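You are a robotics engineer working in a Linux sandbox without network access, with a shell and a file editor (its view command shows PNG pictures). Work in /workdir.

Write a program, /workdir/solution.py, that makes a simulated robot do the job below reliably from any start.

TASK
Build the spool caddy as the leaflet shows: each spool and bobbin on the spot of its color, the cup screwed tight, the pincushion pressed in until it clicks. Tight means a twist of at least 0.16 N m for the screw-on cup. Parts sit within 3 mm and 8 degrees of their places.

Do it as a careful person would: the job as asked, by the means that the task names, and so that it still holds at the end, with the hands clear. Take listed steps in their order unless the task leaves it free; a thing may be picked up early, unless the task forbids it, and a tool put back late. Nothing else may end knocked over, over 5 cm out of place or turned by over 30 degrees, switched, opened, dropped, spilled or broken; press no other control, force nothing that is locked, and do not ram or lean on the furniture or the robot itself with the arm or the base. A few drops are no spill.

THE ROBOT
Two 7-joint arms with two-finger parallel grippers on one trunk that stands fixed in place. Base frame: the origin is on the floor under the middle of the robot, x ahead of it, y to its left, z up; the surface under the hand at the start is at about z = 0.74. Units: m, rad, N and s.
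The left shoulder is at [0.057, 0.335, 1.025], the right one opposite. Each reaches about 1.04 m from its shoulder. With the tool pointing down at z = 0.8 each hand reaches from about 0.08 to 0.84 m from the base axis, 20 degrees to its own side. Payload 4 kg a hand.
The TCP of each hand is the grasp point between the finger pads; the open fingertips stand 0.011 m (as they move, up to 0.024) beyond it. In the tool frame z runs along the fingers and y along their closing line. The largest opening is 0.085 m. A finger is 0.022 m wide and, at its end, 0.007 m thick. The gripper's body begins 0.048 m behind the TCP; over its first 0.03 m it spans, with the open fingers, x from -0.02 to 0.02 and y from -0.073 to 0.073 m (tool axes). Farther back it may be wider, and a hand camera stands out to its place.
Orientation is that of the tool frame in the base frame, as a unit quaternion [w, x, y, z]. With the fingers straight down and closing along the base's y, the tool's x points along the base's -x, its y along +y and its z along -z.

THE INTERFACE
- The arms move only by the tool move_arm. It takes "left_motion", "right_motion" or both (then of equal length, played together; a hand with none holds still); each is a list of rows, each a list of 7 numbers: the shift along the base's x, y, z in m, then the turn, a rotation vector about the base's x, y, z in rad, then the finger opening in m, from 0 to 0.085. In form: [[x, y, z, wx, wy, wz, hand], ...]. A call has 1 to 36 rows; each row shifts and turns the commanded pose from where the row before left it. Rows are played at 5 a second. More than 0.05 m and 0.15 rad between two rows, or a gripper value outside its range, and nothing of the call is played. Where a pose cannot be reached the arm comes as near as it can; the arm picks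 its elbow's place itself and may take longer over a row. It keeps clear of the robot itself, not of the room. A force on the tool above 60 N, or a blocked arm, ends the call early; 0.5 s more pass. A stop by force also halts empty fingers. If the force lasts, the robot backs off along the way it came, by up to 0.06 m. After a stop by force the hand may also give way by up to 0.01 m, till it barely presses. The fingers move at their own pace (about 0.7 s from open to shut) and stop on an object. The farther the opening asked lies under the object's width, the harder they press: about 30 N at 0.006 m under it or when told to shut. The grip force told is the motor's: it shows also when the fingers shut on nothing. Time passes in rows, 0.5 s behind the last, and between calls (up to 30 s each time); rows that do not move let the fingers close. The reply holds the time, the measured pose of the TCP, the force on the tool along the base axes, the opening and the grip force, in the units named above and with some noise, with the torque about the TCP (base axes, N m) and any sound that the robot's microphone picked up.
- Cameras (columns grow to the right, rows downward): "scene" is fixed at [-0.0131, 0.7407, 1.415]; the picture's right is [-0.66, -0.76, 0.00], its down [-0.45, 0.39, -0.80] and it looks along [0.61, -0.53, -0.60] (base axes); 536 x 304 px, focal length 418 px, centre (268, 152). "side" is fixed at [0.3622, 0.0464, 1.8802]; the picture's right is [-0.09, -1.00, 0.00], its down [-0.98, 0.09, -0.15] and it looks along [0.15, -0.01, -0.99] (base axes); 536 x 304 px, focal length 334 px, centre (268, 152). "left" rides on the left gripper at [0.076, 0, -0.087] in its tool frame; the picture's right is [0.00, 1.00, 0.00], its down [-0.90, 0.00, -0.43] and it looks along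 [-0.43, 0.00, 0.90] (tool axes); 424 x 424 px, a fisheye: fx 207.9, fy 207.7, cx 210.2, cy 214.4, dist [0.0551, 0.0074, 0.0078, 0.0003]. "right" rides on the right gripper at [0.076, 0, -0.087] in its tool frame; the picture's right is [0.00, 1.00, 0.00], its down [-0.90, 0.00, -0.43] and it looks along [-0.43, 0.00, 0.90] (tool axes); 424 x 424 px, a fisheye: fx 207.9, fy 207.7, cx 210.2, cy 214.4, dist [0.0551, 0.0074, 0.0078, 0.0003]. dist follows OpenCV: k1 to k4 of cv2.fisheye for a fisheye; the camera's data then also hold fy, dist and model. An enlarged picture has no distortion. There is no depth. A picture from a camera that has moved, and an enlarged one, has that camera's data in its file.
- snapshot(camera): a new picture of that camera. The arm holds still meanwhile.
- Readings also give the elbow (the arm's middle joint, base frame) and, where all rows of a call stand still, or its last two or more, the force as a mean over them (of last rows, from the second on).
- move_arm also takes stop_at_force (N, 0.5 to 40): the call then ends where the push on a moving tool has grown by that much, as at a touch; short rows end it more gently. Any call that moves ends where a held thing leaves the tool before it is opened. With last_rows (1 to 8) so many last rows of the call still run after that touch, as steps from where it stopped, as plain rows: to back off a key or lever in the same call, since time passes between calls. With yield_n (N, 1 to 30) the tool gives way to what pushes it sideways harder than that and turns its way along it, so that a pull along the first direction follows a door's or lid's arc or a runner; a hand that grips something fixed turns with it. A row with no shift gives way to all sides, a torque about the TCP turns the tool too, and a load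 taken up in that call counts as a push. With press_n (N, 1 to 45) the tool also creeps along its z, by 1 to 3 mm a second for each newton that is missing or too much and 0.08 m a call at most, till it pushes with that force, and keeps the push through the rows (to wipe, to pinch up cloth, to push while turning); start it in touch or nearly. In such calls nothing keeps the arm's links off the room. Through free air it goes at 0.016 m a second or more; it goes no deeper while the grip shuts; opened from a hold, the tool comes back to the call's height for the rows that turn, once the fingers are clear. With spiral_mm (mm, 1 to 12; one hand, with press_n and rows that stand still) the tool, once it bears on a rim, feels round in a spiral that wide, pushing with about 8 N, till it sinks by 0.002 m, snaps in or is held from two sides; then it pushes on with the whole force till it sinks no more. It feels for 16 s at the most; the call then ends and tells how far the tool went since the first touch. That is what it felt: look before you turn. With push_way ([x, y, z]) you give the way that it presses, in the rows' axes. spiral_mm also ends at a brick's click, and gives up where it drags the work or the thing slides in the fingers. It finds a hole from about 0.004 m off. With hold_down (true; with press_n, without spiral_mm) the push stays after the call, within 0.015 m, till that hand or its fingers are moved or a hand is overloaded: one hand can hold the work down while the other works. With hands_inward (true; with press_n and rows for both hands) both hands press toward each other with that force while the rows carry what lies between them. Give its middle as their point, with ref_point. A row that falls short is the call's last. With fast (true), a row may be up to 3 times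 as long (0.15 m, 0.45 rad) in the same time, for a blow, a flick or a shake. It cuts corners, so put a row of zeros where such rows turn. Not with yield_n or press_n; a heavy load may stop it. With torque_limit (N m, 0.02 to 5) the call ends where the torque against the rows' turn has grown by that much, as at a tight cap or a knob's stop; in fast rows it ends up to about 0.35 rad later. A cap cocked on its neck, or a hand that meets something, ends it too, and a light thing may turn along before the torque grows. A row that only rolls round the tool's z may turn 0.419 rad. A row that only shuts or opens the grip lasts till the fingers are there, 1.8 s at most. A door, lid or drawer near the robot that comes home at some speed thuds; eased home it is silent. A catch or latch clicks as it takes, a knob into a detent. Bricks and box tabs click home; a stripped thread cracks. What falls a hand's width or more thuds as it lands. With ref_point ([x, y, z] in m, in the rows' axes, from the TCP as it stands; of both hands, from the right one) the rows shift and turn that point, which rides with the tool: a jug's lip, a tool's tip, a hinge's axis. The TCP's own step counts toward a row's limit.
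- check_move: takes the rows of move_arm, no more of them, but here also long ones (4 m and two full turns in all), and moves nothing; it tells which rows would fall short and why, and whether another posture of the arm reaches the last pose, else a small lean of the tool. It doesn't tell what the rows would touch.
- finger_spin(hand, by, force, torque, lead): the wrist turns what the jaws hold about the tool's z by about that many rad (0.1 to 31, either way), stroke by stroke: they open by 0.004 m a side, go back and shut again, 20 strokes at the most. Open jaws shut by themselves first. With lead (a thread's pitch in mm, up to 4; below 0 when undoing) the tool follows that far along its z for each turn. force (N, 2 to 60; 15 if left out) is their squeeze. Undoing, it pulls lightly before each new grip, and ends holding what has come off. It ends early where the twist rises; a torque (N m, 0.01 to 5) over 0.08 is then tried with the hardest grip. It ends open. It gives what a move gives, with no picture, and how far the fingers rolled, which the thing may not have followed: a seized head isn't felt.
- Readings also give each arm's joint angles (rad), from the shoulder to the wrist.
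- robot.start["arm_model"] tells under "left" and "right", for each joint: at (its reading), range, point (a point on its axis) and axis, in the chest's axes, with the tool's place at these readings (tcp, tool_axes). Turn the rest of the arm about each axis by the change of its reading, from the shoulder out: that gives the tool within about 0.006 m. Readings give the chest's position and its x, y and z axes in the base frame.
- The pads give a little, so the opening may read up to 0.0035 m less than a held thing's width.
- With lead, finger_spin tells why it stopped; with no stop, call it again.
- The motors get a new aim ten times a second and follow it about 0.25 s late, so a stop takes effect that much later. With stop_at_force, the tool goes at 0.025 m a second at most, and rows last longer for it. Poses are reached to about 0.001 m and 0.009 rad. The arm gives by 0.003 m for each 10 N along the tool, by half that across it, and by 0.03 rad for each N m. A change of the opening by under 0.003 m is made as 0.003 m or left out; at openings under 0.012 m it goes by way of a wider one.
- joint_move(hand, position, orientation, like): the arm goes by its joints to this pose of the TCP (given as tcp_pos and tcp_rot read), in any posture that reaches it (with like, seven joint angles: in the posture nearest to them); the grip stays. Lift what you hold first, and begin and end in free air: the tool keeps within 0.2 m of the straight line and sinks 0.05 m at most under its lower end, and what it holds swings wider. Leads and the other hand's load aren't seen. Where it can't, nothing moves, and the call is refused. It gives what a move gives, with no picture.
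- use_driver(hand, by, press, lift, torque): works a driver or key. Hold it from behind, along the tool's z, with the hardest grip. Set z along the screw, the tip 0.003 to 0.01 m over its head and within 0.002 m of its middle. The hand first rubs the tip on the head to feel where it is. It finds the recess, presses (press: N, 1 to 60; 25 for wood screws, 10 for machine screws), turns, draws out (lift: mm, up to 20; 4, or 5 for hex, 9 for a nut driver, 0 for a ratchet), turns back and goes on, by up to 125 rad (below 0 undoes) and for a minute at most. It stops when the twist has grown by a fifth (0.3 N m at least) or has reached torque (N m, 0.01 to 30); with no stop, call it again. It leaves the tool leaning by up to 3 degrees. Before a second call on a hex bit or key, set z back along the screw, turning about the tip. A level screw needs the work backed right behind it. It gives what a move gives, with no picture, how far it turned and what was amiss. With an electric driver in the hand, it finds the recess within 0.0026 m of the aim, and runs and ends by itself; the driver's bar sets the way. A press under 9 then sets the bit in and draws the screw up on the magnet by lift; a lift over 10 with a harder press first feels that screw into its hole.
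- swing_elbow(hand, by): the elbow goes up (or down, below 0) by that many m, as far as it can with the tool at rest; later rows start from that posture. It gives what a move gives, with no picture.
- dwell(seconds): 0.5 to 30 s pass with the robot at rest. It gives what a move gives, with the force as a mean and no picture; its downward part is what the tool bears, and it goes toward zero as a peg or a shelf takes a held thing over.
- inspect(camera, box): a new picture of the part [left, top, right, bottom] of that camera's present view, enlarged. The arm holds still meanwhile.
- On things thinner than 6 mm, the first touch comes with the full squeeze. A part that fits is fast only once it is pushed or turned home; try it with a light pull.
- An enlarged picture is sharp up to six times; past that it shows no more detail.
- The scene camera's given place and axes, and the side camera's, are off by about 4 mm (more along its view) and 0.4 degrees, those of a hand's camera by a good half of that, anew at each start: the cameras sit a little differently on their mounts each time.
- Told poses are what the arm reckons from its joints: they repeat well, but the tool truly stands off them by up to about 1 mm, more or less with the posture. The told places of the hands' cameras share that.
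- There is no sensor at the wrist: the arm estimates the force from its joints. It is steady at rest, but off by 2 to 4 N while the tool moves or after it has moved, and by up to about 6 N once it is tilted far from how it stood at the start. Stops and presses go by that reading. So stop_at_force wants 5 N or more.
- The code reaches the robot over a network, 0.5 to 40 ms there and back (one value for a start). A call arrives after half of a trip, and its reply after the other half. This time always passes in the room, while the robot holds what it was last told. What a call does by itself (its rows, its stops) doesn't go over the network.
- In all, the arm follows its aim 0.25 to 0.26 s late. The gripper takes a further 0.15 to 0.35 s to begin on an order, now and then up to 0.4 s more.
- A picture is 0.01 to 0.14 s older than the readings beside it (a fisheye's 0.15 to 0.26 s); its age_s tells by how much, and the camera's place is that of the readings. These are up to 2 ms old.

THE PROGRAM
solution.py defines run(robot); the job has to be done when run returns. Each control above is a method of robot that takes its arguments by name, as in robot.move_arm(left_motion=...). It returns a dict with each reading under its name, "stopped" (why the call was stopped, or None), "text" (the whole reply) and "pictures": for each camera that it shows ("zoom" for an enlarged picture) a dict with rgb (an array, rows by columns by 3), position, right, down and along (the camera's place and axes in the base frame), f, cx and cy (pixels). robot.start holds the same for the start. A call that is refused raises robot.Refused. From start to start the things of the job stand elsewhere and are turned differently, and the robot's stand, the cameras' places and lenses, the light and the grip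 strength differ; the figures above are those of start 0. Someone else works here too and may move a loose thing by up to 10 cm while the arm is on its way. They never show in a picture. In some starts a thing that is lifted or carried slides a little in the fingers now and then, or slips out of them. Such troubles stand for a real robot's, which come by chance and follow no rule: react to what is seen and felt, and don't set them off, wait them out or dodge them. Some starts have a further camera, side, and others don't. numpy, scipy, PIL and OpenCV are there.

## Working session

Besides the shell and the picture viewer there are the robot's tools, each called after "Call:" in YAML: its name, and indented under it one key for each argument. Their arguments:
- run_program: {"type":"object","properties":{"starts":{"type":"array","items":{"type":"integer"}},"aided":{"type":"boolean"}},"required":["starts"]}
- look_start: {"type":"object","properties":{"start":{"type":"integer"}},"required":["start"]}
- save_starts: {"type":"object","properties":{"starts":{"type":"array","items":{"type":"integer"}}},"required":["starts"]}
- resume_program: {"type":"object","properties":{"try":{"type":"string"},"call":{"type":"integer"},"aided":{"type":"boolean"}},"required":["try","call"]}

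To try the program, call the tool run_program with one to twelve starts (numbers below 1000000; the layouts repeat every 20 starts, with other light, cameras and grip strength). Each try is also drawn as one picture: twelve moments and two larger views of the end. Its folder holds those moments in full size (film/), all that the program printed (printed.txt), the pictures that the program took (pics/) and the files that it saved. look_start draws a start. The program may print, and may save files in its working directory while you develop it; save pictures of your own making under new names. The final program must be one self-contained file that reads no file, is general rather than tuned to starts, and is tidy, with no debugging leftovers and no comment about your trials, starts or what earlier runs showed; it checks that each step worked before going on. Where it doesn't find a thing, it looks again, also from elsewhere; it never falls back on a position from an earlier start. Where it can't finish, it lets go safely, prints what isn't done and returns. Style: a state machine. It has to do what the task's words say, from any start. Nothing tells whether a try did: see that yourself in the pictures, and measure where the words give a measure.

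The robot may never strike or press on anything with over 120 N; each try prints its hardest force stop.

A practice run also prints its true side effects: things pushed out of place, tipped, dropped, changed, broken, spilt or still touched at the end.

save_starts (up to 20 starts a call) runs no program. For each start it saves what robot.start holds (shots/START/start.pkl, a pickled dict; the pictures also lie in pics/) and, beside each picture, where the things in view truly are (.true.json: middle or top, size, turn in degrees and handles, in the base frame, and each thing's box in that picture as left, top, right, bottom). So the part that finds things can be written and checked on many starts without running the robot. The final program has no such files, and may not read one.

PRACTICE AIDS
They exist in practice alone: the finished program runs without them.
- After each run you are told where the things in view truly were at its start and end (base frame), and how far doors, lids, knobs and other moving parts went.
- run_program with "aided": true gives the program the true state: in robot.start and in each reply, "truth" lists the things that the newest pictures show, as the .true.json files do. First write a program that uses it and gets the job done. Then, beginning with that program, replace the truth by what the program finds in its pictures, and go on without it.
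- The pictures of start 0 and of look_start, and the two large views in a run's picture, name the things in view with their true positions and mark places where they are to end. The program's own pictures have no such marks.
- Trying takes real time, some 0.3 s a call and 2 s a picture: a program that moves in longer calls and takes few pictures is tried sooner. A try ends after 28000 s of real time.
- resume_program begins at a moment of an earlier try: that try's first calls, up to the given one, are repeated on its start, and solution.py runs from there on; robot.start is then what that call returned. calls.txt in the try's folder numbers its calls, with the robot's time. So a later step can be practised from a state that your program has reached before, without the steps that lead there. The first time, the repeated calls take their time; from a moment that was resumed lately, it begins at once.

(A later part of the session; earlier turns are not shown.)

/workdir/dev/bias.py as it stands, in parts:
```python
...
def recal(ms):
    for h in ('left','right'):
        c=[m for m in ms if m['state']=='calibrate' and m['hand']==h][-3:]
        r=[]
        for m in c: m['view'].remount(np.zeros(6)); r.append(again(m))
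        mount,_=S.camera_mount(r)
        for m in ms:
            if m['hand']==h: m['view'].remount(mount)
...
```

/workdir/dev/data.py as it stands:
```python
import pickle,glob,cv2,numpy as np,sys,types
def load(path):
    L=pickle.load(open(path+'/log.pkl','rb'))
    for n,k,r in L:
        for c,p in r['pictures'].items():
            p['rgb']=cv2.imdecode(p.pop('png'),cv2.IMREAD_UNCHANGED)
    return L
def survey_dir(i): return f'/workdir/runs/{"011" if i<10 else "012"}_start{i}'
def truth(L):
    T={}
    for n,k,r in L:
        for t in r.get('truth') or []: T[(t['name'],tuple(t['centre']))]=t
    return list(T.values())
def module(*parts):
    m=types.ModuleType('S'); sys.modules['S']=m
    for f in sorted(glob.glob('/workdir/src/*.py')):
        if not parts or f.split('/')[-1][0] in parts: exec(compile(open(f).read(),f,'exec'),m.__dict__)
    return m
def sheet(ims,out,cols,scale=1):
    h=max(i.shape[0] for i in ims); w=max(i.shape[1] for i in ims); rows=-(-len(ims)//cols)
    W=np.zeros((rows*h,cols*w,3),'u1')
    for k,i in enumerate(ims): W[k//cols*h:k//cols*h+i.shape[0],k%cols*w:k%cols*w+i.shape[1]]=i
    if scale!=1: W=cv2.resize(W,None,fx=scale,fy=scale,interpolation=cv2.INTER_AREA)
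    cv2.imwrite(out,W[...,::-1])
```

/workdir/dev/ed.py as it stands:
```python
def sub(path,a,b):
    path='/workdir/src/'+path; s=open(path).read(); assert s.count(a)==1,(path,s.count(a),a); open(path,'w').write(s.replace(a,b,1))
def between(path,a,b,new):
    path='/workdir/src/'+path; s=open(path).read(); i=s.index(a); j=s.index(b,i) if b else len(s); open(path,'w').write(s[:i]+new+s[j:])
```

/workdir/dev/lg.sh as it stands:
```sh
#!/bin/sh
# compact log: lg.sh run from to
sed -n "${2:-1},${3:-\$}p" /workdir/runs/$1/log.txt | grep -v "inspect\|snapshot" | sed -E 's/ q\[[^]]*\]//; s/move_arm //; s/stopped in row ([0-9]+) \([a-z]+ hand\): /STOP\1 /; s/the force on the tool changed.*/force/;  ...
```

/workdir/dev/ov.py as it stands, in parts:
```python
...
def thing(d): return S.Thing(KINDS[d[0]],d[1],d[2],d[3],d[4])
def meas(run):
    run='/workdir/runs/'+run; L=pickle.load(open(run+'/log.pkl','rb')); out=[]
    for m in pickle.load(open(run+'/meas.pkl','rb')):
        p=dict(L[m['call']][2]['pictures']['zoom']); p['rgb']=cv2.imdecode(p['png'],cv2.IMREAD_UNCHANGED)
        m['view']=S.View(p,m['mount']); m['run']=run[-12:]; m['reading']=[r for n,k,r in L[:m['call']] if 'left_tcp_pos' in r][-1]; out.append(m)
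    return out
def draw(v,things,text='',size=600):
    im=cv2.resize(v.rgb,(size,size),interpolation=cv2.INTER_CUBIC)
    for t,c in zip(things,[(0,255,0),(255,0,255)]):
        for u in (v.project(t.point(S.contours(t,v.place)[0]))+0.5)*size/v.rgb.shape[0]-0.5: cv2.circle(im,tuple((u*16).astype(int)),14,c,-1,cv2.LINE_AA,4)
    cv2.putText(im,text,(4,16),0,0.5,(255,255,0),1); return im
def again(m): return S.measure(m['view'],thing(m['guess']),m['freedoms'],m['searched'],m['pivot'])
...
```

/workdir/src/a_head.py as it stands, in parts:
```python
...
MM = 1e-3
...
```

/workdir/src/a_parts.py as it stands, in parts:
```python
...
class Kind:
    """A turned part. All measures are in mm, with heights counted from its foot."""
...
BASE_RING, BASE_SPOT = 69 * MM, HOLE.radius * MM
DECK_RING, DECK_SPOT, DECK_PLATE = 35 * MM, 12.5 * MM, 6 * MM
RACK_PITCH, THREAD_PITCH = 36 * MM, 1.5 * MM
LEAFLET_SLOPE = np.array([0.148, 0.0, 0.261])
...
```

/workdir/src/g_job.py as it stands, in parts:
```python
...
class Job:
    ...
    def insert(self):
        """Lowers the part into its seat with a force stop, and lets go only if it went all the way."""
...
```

View /workdir/tmp/a.png

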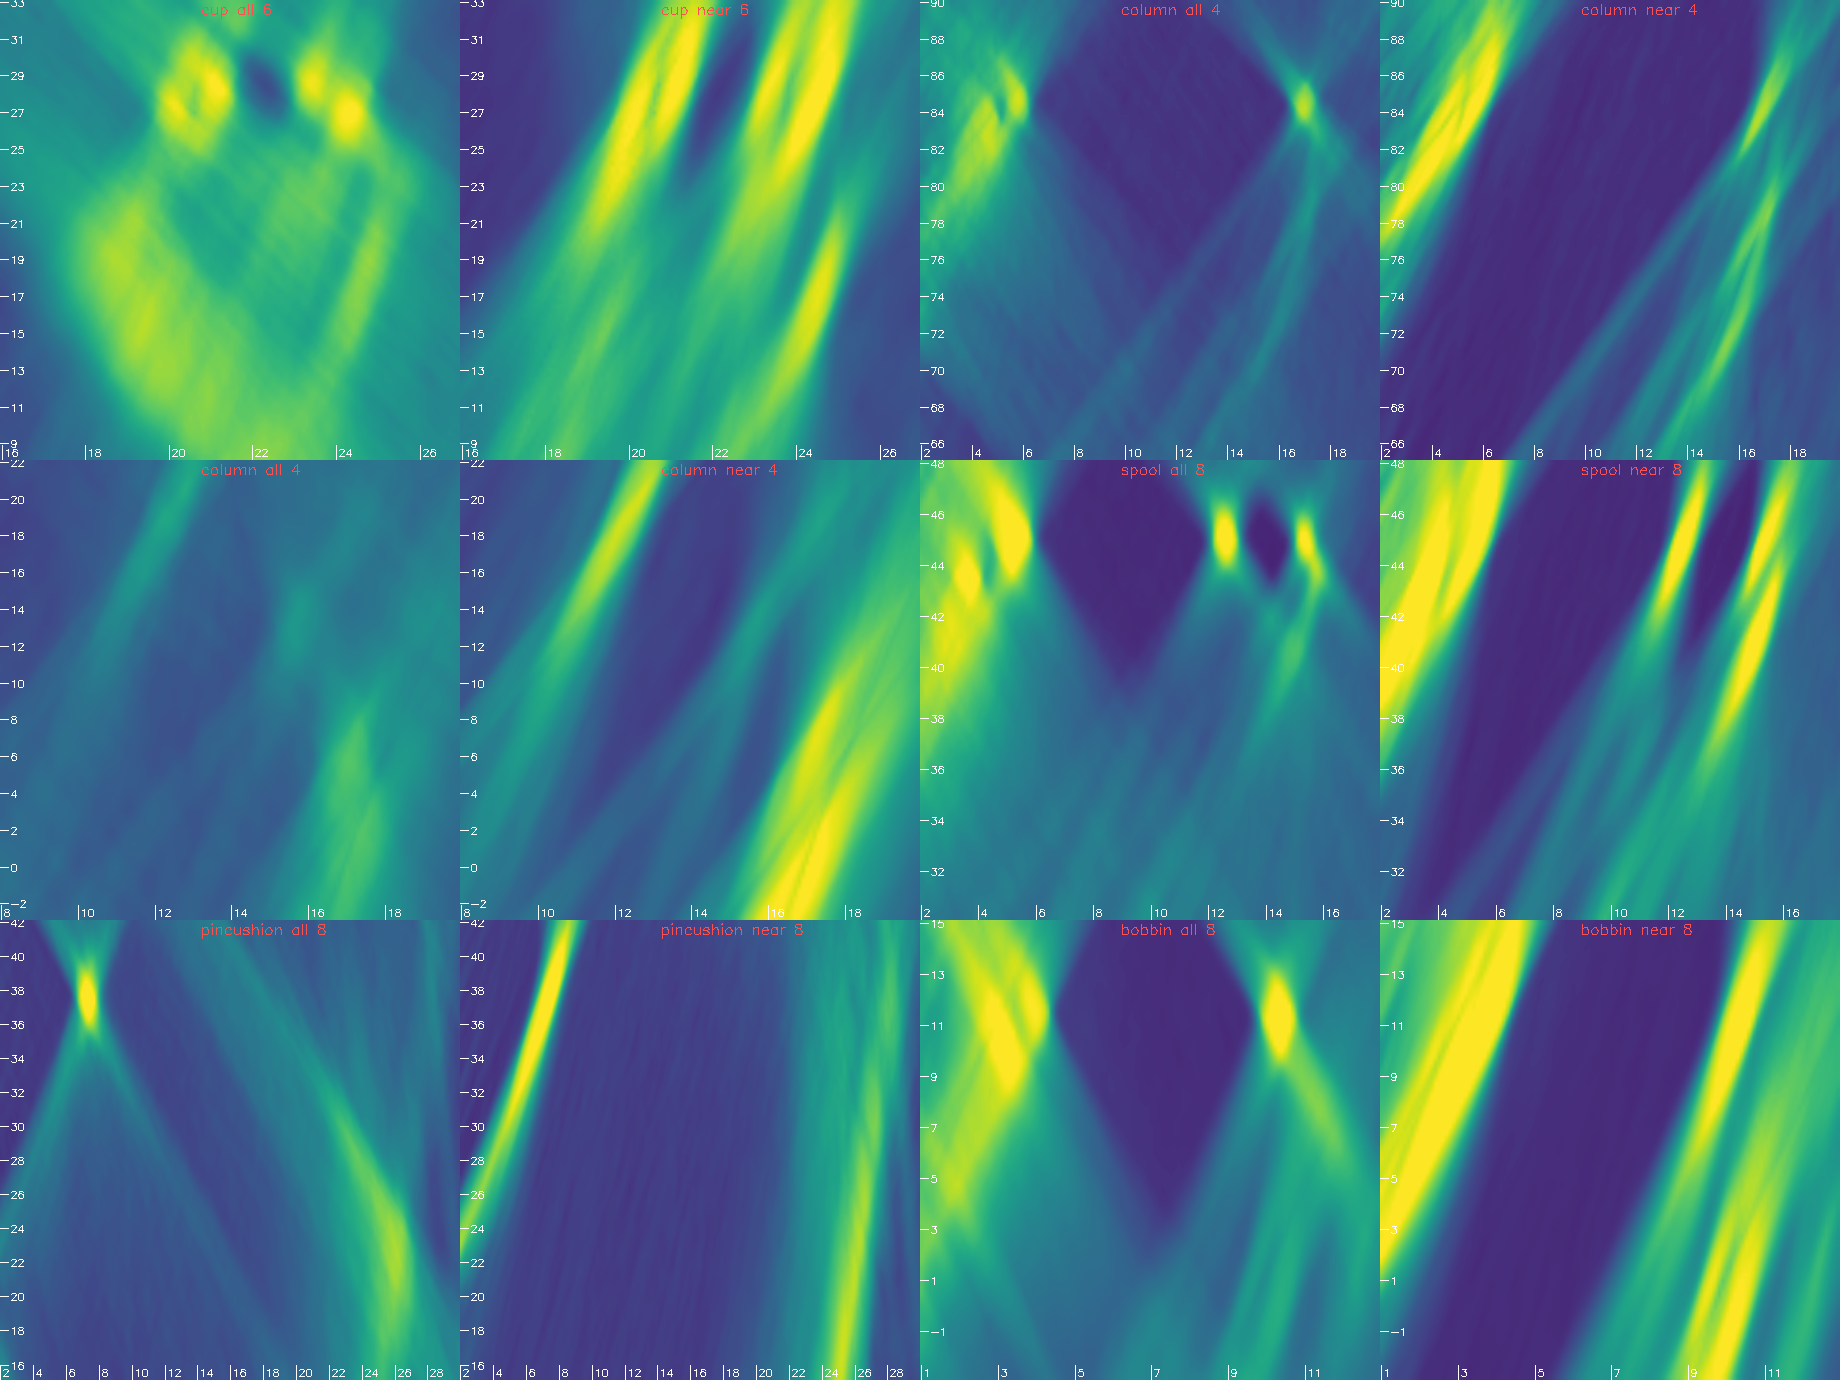

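```bash
cd /workdir && python3 - <<'E'
import sys; sys.path.insert(0,'dev')
from ed import *
between('a_parts.py','PIN = Kind','RACK = Kind','''PIN = Kind("pin", 3, 64, 6, 46, 14, 0, (3, 0, 64), rims=((3, 62), (1.8, 64)), hems=((3, 2),), walls=((3, 18, 60),))
SPOOL = Kind("spool", 15.5, 44, 30.6, 22, 50, 0, (14.4, 3, 42), rims=((15.5, 44), (12.7, 44), (5.2, 44)),
             hems=((15.5, 0), (15.5, 41)), walls=((14.5, 5, 38),))
COLUMN = Kind("column", 17, 85, 34, 69, 127, 0, (14.5, 0, 85), rims=((16.85, 85), (5.75, 85)),
              hems=((17, 0.5), (17, 6), (17, 79)))
DECK = Kind("deck", 49, 30, 22.4, 16, 42, 0, rims=((11.1, 30), (48.8, 6)))
BOBBIN = Kind("bobbin", 10.25, 11.7, 20.5, 2.5, 17, 0, (10.25, 0, 11.7), rims=((10.2, 11.7), (3.9, 11.7)),
              hems=((10.2, 0),))
CUP = Kind("cup", 24.3, 28.7, 48.6, 13, 12, 9.5, (24, 14, 28.7), rims=((23.4, 28.7), (21.15, 28.7), (24.25, 27.3)),
           hems=((24.3, 15.5),))
CUSHION = Kind("pincushion", 26.5, 37.5, 52, 13, 9, 1.5, (23, 12, 30), rims=((7.3, 37.5),))
''')
E
python3 dev/bias.py 015_start0 015_start1 015_start2 | grep -v "^('pin'"; python3 dev/ov.py column,pincushion,pin 0 015_start0 2>/dev/null; python3 - <<'E'
import sys; sys.path.insert(0,'/workdir/dev')
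from bias import *
ims=[]
for run in ('015_start0','015_start2'):
    ms=meas(run); recal(ms)
    for kind,n in (('column',3),('pincushion',3)):
      for m in [m for m in ms if m['guess'][0]==kind][:n]:
        r=again(m); ims.append(draw(m['view'],[r.thing],f"{m['state']} q{r.quality:.2f} {(r.thing.foot-m['guess'][2])*1000} {r.thing.axis[:2]*100}",480))
    for m in [m for m in ms if m['guess'][0]=='pin'][:3 if run[-1]=='0' else 0]:
        r=again(m); ims.append(draw(m['view'],[r.thing],f"{m['state']} q{r.quality:.2f} {(r.thing.foot-m['guess'][2])*1000} {r.thing.axis[:2]*100}",480))
sheet(ims,'/workdir/tmp/a.png',4)
E
```

```text
('bobbin', 'approach') 10 z 0.4 +- 0.2 q 0.92 min 0.84 [0.2 0.5 0.1 0.4 0.1 0.4 0.8 0.6 0.5 0.3]
('bobbin', 'check') 10 z 0.6 +- 0.3 q 0.95 min 0.90 [ 0.8  0.9  0.7  0.9  0.5  0.8  0.6  0.5 -0.   0.1]
('bobbin', 'held') 10 z -0.1 +- 0.3 q 0.87 min 0.81 [-0.2 -0.5 -0.  -0.3  0.4 -0.1 -0.7 -0.   0.4 -0.3]
('bobbin', 'held-true') 10 z -0.2 +- 0.5 q 0.87 min 0.81 [ 0.5 -0.4  0.3 -0.6  0.2 -0.4 -1.2 -0.5  0.1  0.1]
('column', 'approach') 2 z -0.2 +- 0.1 q 0.89 min 0.84 [-0.1 -0.2]
('column', 'check') 2 z -0.1 +- 0.3 q 0.83 min 0.83 [ 0.2 -0.4]
('column', 'held') 2 z -0.4 +- 0.6 q 0.77 min 0.65 [-1.   0.2]
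('cup', 'aim') 24 z 0.3 +- 0.3 q 0.56 min 0.45 [ 0.   0.5  0.6  0.7  0.3  0.6  0.1  0.1  0.5  0.4 -0.3  0.4]
('cup', 'approach') 2 z 0.8 +- 0.3 q 0.95 min 0.95 [1.1 0.5]
('cup', 'check') 2 z -1.1 +- 0.2 q 0.95 min 0.92 [-0.9 -1.2]
('cup', 'held') 2 z 0.7 +- 0.4 q 0.92 min 0.91 [1.1 0.3]
('cup', 'screw') 2 z 0.2 +- 1.0 q 0.74 min 0.55 [-0.8  1.2]
('deck', 'aim') 10 z -0.6 +- 0.2 q 0.88 min 0.77 [-0.4 -1.  -0.7 -0.8 -0.4 -0.6 -0.4 -1.  -0.5 -0.4]
('deck', 'approach') 2 z -0.8 +- 0.0 q 0.92 min 0.92 [-0.8 -0.8]
('deck', 'check') 2 z -0.9 +- 0.0 q 0.95 min 0.95 [-1.  -0.9]
('deck', 'held') 2 z -0.8 +- 0.3 q 0.73 min 0.69 [-1.2 -0.5]
('hole', 'aim') 14 z 0.2 +- 0.4 q 0.99 min 0.90 [ 0.   0.2 -0.3 -0.3 -0.  -0.6 -0.2  0.   0.1  0.4  0.5  0.3]
('pincushion', 'approach') 1 z 2.8 +- 0.0 q 0.68 min 0.68 [2.8]
('pincushion', 'held') 24 z 0.8 +- 0.6 q 0.86 min 0.72 [ 2.7  1.3 -0.4  1.1  1.   0.8  0.6  0.7  0.6  0.7  0.8  1.7]
('rod', 'aim') 6 z -0.6 +- 0.5 q 0.95 min 0.93 [-0.2 -0.1 -1.3 -1.3 -0.4 -0.6]
('spool', 'approach') 10 z -0.3 +- 0.2 q 0.74 min 0.66 [-0.6 -0.6 -0.2 -0.7 -0.5  0.1 -0.3 -0.2 -0.2 -0. ]
('spool', 'check') 10 z -0.5 +- 0.3 q 0.72 min 0.65 [-0.7 -0.8 -1.1 -0.3 -0.9 -0.7 -0.2 -0.3 -0.2 -0.4]
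('spool', 'held') 10 z -0.9 +- 0.6 q 0.74 min 0.67 [-0.6 -0.5 -2.4 -0.7 -0.7 -0.3 -0.4 -0.4 -1.3 -1.5]
('spool', 'held-true') 10 z -0.7 +- 0.6 q 0.74 min 0.67 [-0.9 -0.2 -0.9 -0.3 -0.1 -0.6 -0.6 -0.  -1.1 -2.1]
```

View /workdir/tmp/a.png

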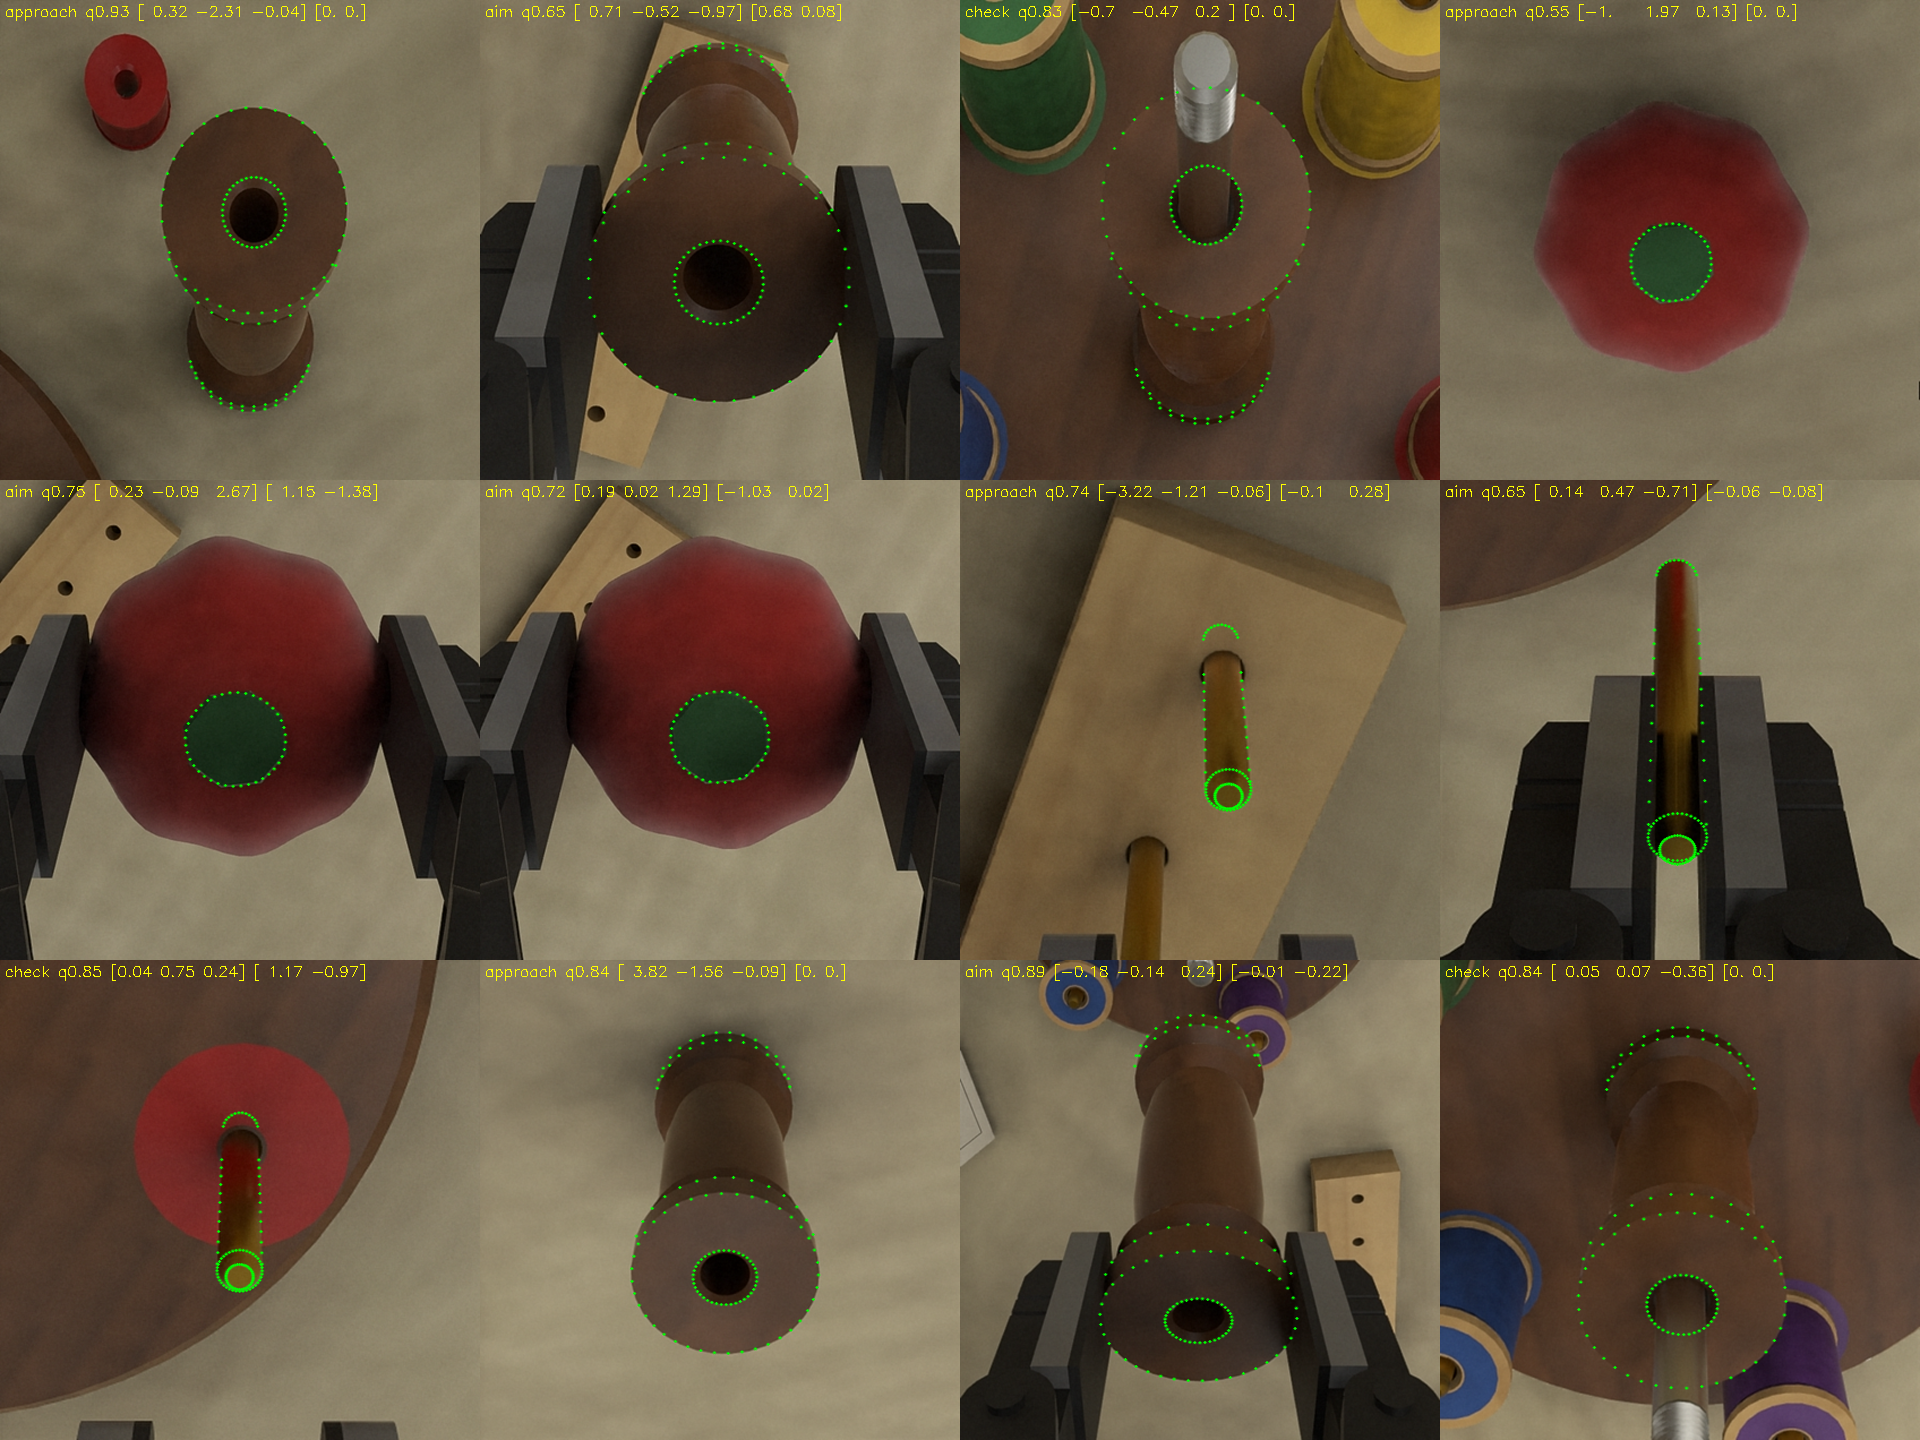

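```bash
cd /workdir && python3 - <<'E'
import sys; sys.path.insert(0,'dev')
from ed import *
sub('a_parts.py','''rims=((15.5, 44), (12.7, 44), (5.2, 44)),
             hems=((15.5, 0), (15.5, 41))''','''rims=((15.45, 44), (12.65, 44)),
             hems=((15.45, 0), (15.45, 41))''')
sub('a_parts.py','rims=((10.2, 11.7), (3.9, 11.7)),\n              hems=((10.2, 0),)','rims=((10.22, 11.7), (3.95, 11.7)),\n              hems=((10.22, 0),)')
sub('a_parts.py','13, 12, 9.5, (24, 14, 28.7), rims=((23.4, 28.7), (21.15, 28.7), (24.25, 27.3)),','13, 12, 7.6, (24, 14, 28.7), rims=((23.5, 28.7), (21.25, 28.7), (24.35, 27.3)),')
sub('a_parts.py','= 35 * MM, 12.5 * MM','= 34.85 * MM, 12.45 * MM')
sub('a_parts.py','36 * MM, 1.5 * MM','36 * MM, 1.25 * MM')
E
python3 dev/bias.py 015_start0 015_start2 | grep -v "^('pin'" | cut -c1-70; dev/lg.sh 015_start0 585 660; grep -n "heard\|snap$" runs/014_start0/log.txt | head; grep -c . runs/014_start0/log.txt;  grep -n "Tz" runs/014_start0/log.txt | tail -45 | sed -E 's/ q\[[^]]*\]//' | cut -c1-190
```

```text
('bobbin', 'approach') 10 z -0.2 +- 0.2 q 0.92 min 0.83 [-0.5 -0.1 -0.
('bobbin', 'check') 10 z 0.1 +- 0.3 q 0.95 min 0.89 [ 0.3  0.3  0.3  0
('bobbin', 'held') 10 z -0.5 +- 0.4 q 0.88 min 0.80 [-0.5 -0.9 -0.4 -0
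('bobbin', 'held-true') 10 z -0.5 +- 0.5 q 0.88 min 0.80 [ 0.2 -0.8 -0
('column', 'approach') 2 z -0.2 +- 0.1 q 0.89 min 0.84 [-0.1 -0.2]
('column', 'check') 2 z -0.1 +- 0.3 q 0.83 min 0.83 [ 0.2 -0.4]
('column', 'held') 2 z -0.4 +- 0.6 q 0.77 min 0.65 [-1.   0.2]
('cup', 'aim') 24 z 0.0 +- 0.7 q 0.56 min 0.43 [-0.6  0.1 -0.2 -0.1 -0
('cup', 'approach') 2 z 0.0 +- 0.2 q 0.95 min 0.94 [ 0.3 -0.2]
('cup', 'check') 2 z -1.8 +- 0.1 q 0.94 min 0.91 [-1.7 -1.9]
('cup', 'held') 2 z 0.4 +- 0.4 q 0.91 min 0.91 [ 0.7 -0. ]
('cup', 'screw') 2 z -0.5 +- 1.1 q 0.71 min 0.49 [-1.6  0.6]
('deck', 'aim') 10 z -0.0 +- 0.2 q 0.88 min 0.76 [ 0.2 -0.4  0.1 -0.  
('deck', 'approach') 2 z -0.0 +- 0.1 q 0.89 min 0.87 [ 0.  -0.1]
('deck', 'check') 2 z -0.2 +- 0.1 q 0.94 min 0.94 [-0.3 -0.2]
('deck', 'held') 2 z -0.4 +- 0.3 q 0.73 min 0.69 [-0.8 -0.1]
('hole', 'aim') 10 z 0.3 +- 0.4 q 0.99 min 0.90 [ 0.   0.2 -0.3 -0.3 -
('pincushion', 'approach') 1 z 2.8 +- 0.0 q 0.68 min 0.68 [2.8]
('pincushion', 'held') 24 z 0.8 +- 0.6 q 0.86 min 0.72 [ 2.7  1.3 -0.4
('rod', 'aim') 6 z -0.6 +- 0.5 q 0.95 min 0.93 [-0.2 -0.1 -1.3 -1.3 -0
('spool', 'approach') 10 z 0.2 +- 0.2 q 0.94 min 0.87 [-0.1  0.   0.2 
('spool', 'check') 10 z 0.1 +- 0.4 q 0.90 min 0.85 [-0.1 -0.2 -0.6  0.
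('spool', 'held') 10 z -0.4 +- 0.7 q 0.84 min 0.70 [-0.2 -0.1 -2.3 -0.
('spool', 'held-true') 10 z -0.2 +- 0.6 q 0.84 min 0.70 [-0.5  0.2 -0.
== check cup left
  #373 l n=3  t=609.8 p[0.6521, 0.1012, 0.9932] F[0.0, 2.1, 0.2] Tz-0.04 op0.0632 g0.2  
    M cup q=0.70 d=[0.9, -1.2, -1.8] at=[0.6537, 0.0988, 0.8847] ax=[0.0, 0.0] dyaw=0.000
== screw cup left
  #375 l n=8  t=612.2 p[0.6513, 0.1006, 0.9919] F[0.2, 0.8, 0.4] Tz0.18 op0.0632 g0.0  
    M cup q=0.65 d=[0.9, -1.0, -0.2] at=[0.6536, 0.0991, 0.8863] ax=[0.0, 0.0] dyaw=0.000
  #377 l n=3  t=613.4 p[0.6529, 0.0993, 0.9919] F[-0.8, 1.2, -0.7] Tz0.15 op0.0632 g0.1  
  #378 l n=3 {'saf': 8} t=616.9 p[0.6531, 0.0996, 0.9217] F[0.0, 1.5, 0.7] Tz0.14 op0.0632 g0.1  
  #379 l n=20  t=621.5 p[0.6541, 0.0983, 0.9216] F[1.1, 1.3, -0.4] Tz0.25 op0.0632 g0.0  
  #380 l n=1  t=623.1 p[0.6534, 0.0979, 0.9222] F[-1.5, 0.0, -0.6] Tz0.36 op0.049 g29.5  
  #381 l n=36 {'torque_limit': 0.25} t=630.8 p[0.6545, 0.1002, 0.9211] F[-3.2, 2.6, 0.3] Tz0.09 op0.049 g29.5  
  #382 l n=1 {'torque_limit': 0.25} t=631.5 p[0.6545, 0.1002, 0.9211] F[-3.0, 2.5, 0.2] Tz0.09 op0.049 g29.5  
  #383 l n=1  t=632.6 p[0.6546, 0.0995, 0.9215] F[-0.4, 0.9, 0.5] Tz0.0 op0.0632 g0.0  
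  #384 l n=36  t=640.4 p[0.6538, 0.0982, 0.9216] F[0.5, 1.4, 0.2] Tz0.1 op0.0632 g0.1  
  #385 l n=1  t=641.1 p[0.6539, 0.0982, 0.922] F[0.4, 1.4, 0.3] Tz0.1 op0.0632 g0.1  
  #386 l n=1  t=642.7 p[0.6534, 0.0983, 0.9222] F[-2.0, 0.1, 0.4] Tz0.08 op0.049 g29.4  
  #387 l n=36 {'torque_limit': 0.25} t=647.5 p[0.6521, 0.0987, 0.9221] F[-1.5, 0.4, 0.0] Tz0.12 op0.049 g29.6 STOP11 the torque grew by the amount asked
  #388 l n=1  t=648.7 p[0.6522, 0.0988, 0.9221] F[-0.6, 1.6, 0.2] Tz0.06 op0.0632 g0.1  
  #389 l n=12  t=651.7 p[0.6546, 0.099, 0.9203] F[0.0, 0.4, 0.3] Tz0.01 op0.0632 g0.0  
  #390 l n=1  t=653.4 p[0.6534, 0.0988, 0.9203] F[-4.0, 1.4, 1.0] Tz0.1 op0.049 g29.6  
  #391 l n=36 {'torque_limit': 0.25} t=655.3 p[0.6532, 0.0988, 0.9202] F[0.3, 1.8, 1.3] Tz0.2 op0.049 g29.9 STOP5 the torque grew by the amount asked
  #392 l n=1  t=656.5 p[0.6532, 0.0987, 0.9202] F[0.6, 1.7, 1.1] Tz0.23 op0.0632 g0.0  
  #393 l n=6  t=658.2 p[0.653, 0.0985, 0.9903] F[-0.2, 1.5, 0.6] Tz0.22 op0.0632 g0.0  
  #394 l n=3  t=659.4 p[0.653, 0.0987, 0.9898] F[-0.2, 1.5, 0.7] Tz0.21 op0.0632 g0.1  
    M cup q=0.66 d=[-0.0, -0.7, 1.8] at=[0.6528, 0.0994, 0.8788] ax=[0.0, 0.0] dyaw=0.000
== choose cup left
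== approach pincushion left
  #396 l n=20  t=664.2 p[0.7738, 0.4633, 0.8459] F[-1.1, 0.3, -0.4] Tz0.17 op0.0663 g0.0  
    M pincushion q=0.65 d=[-0.9, 1.9, 0.1] at=[0.7734, 0.4639, 0.7401] ax=[0.0, 0.0] dyaw=0.000
== grip pincushion left
  #399 l n=3  t=665.4 p[0.7725, 0.4631, 0.8457] F[-1.4, 0.7, 0.3] Tz0.04 op0.0663 g0.0  
  #400 l n=3 {'saf': 8} t=669.0 p[0.7721, 0.4634, 0.7756] F[-0.9, 1.0, -0.4] Tz0.13 op0.0663 g0.0  
  #401 l n=1  t=670.7 p[0.7723, 0.4634, 0.7759] F[-0.9, 1.2, -0.3] Tz0.14 op0.052 g29.8  
  #402 l n=6  t=672.6 p[0.7725, 0.4635, 0.8456] F[-1.5, 1.3, -0.5] Tz0.04 op0.052 g29.7  
== aim pincushion left load z=0.8097
  #403 l n=13  t=675.9 p[0.5734, 0.1898, 1.0029] F[0.2, 1.6, 0.6] Tz-0.02 op0.052 g29.8  
    M pincushion q=0.80 d=[0.2, -0.1, 1.8] at=[0.5742, 0.1891, 0.9688] ax=[0.011, -0.013] dyaw=0.000
    M cup q=0.69 d=[1.4, -1.0, 0.4] at=[0.6542, 0.099, 0.8774] ax=[0.0, 0.0] dyaw=0.000
== insert pincushion left load z=0.9688
  #407 l n=6  t=677.8 p[0.6544, 0.099, 0.9687] F[-0.3, 1.7, -0.7] Tz-0.12 op0.052 g29.7  
  #408 l n=2 {'saf': 8} t=679.5 p[0.6534, 0.0991, 0.9466] F[-1.4, 2.1, 4.4] Tz0.11 op0.052 g29.9  
  #409 l n=5 {'saf': 8} t=680.8 p[0.6532, 0.0999, 0.9459] F[-2.6, 1.5, 1.3] Tz0.36 op0.052 g29.0 STOP3 force
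  #410 l n=6  t=682.5 p[0.6539, 0.0988, 1.0159] F[-2.4, 0.4, -1.9] Tz-0.07 op0.052 g29.6  
== aim pincushion left load z=0.9818
  #411 l n=6  t=684.4 p[0.5833, 0.1967, 1.0004] F[-0.5, -0.2, -0.3] Tz0.2 op0.052 g29.6  
    M pincushion q=0.80 d=[0.2, 0.1, 0.4] at=[0.5847, 0.1957, 0.9667] ax=[-0.011, 0.001] dyaw=-0.000
    M cup q=0.62 d=[0.3, -0.7, -0.1] at=[0.6545, 0.0983, 0.8769] ax=[0.0, 0.0] dyaw=0.000
== insert pincushion left load z=0.9667
  #415 l n=6  t=686.3 p[0.6549, 0.0986, 0.9689] F[-1.1, 0.7, 0.5] Tz0.09 op0.052 g29.5  
  #416 l n=2 {'saf': 8} t=688.2 p[0.6539, 0.0988, 0.9485] F[-1.8, 1.5, 0.9] Tz0.16 op0.0517 g28.9 STOP2 force
  #417 l n=6  t=689.9 p[0.654, 0.098, 1.0189] F[-1.0, 1.1, 0.7] Tz-0.02 op0.0517 g29.2  
== aim pincushion left load z=0.9852
  #418 l n=6  t=691.8 p[0.596, 0.2038, 1.0006] F[-0.5, 0.6, 0.7] Tz0.12 op0.0517 g28.7  
    M pincushion q=0.85 d=[-0.1, -0.5, -1.2] at=[0.5969, 0.2022, 0.9657] ax=[0.006, -0.011] dyaw=0.000
    M cup q=0.69 d=[-0.3, -0.6, -0.3] at=[0.6542, 0.0976, 0.8767] ax=[0.0, 0.0] dyaw=0.000
== insert pincushion left load z=0.9657
  #422 l n=6  t=693.7 p[0.6545, 0.0977, 0.9696] F[-1.6, 0.3, -1.4] Tz0.08 op0.0517 g28.8  
  #423 l n=2 {'saf': 8} t=695.6 p[0.6547, 0.0979, 0.9491] F[-1.5, 0.4, 0.5] Tz0.27 op0.0517 g28.5 STOP2 force
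  #424 l n=6  t=697.3 p[0.6548, 0.0978, 1.0199] F[-0.9, 1.8, -0.4] Tz-0.2 op0.0517 g28.3  
== aim pincushion left load z=0.9850
  #425 l n=6  t=699.4 p[0.5715, 0.1863, 1.0013] F[-1.0, 1.2, 0.2] Tz0.08 op0.0517 g28.6  
67
2:  #1 move_arm l n=29  t=6.3 p[0.4191, 0.45, 1.0802] F[-0.3, 0.9, -1.2] Tz-0.05 op0.0853 g0.0  
3:  #2 move_arm r n=28  t=12.5 p[0.4202, -0.4507, 1.0804] F[-1.5, 1.6, 0.9] Tz-0.39 op0.0853 g0.0  
4:  #3 move_arm l n=3  t=13.6 p[0.4193, 0.4498, 1.0801] F[-0.2, 1.8, -0.4] Tz0.03 op0.0853 g0.0  
6:  #5 move_arm l n=12  t=16.6 p[0.5201, 0.0999, 1.08] F[-1.3, 1.5, 1.0] Tz-0.07 op0.0853 g0.0  
8:  #7 move_arm l n=11  t=19.3 p[0.7193, 0.3803, 1.0794] F[-0.2, 0.9, -0.4] Tz0.07 op0.0853 g0.0  
10:  #9 move_arm l n=10  t=21.9 p[0.4198, 0.4499, 1.0802] F[-1.0, 0.5, -1.8] Tz0.01 op0.0853 g0.1  
11:  #10 move_arm r n=3  t=23.0 p[0.4202, -0.4507, 1.0803] F[-0.8, 0.1, -0.5] Tz-0.32 op0.0853 g0.0  
13:  #12 move_arm r n=12  t=25.9 p[0.5204, -0.0999, 1.0798] F[-0.9, -0.2, 1.0] Tz-0.21 op0.0853 g0.0  
15:  #14 move_arm r n=11  t=28.7 p[0.7202, -0.3811, 1.0797] F[-1.1, -1.7, 0.6] Tz-0.16 op0.0853 g0.1  
19:  #16 move_arm r n=16  t=41.7 p[0.5455, 0.0227, 1.0393] F[-1.8, 0.4, 0.2] Tz-0.4 op0.0853 g0.1  
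22:  #18 move_arm r n=15  t=45.4 p[0.5459, 0.0227, 0.97] F[0.3, 0.7, 2.0] Tz-0.06 op0.0853 g0.0  
25:  #20 move_arm r n=15  t=49.0 p[0.5464, 0.0223, 1.0395] F[-1.0, -1.0, 0.8] Tz-0.32 op0.0853 g0.1  
28:  #22 move_arm r n=24  t=54.6 p[0.4203, -0.4486, 1.0794] F[-1.3, 0.6, 2.0] Tz-0.14 op0.0853 g0.0  
29:  #23 move_arm l n=29  t=60.9 p[0.6196, 0.1127, 1.039] F[0.2, 0.6, 0.4] Tz-0.06 op0.0853 g0.1  
32:  #25 move_arm l n=15  t=64.6 p[0.6196, 0.1126, 0.9696] F[-0.1, 1.9, 0.1] Tz0.31 op0.0853 g0.0  
35:  #27 move_arm l n=15  t=68.3 p[0.62, 0.113, 1.0392] F[-1.3, 3.4, -0.6] Tz0.04 op0.0853 g0.0  
41:  #29 move_arm l n=24  t=74.2 p[0.6088, 0.2386, 0.8866] F[-1.5, 0.7, -0.5] Tz0.29 op0.0163 g0.0  
```

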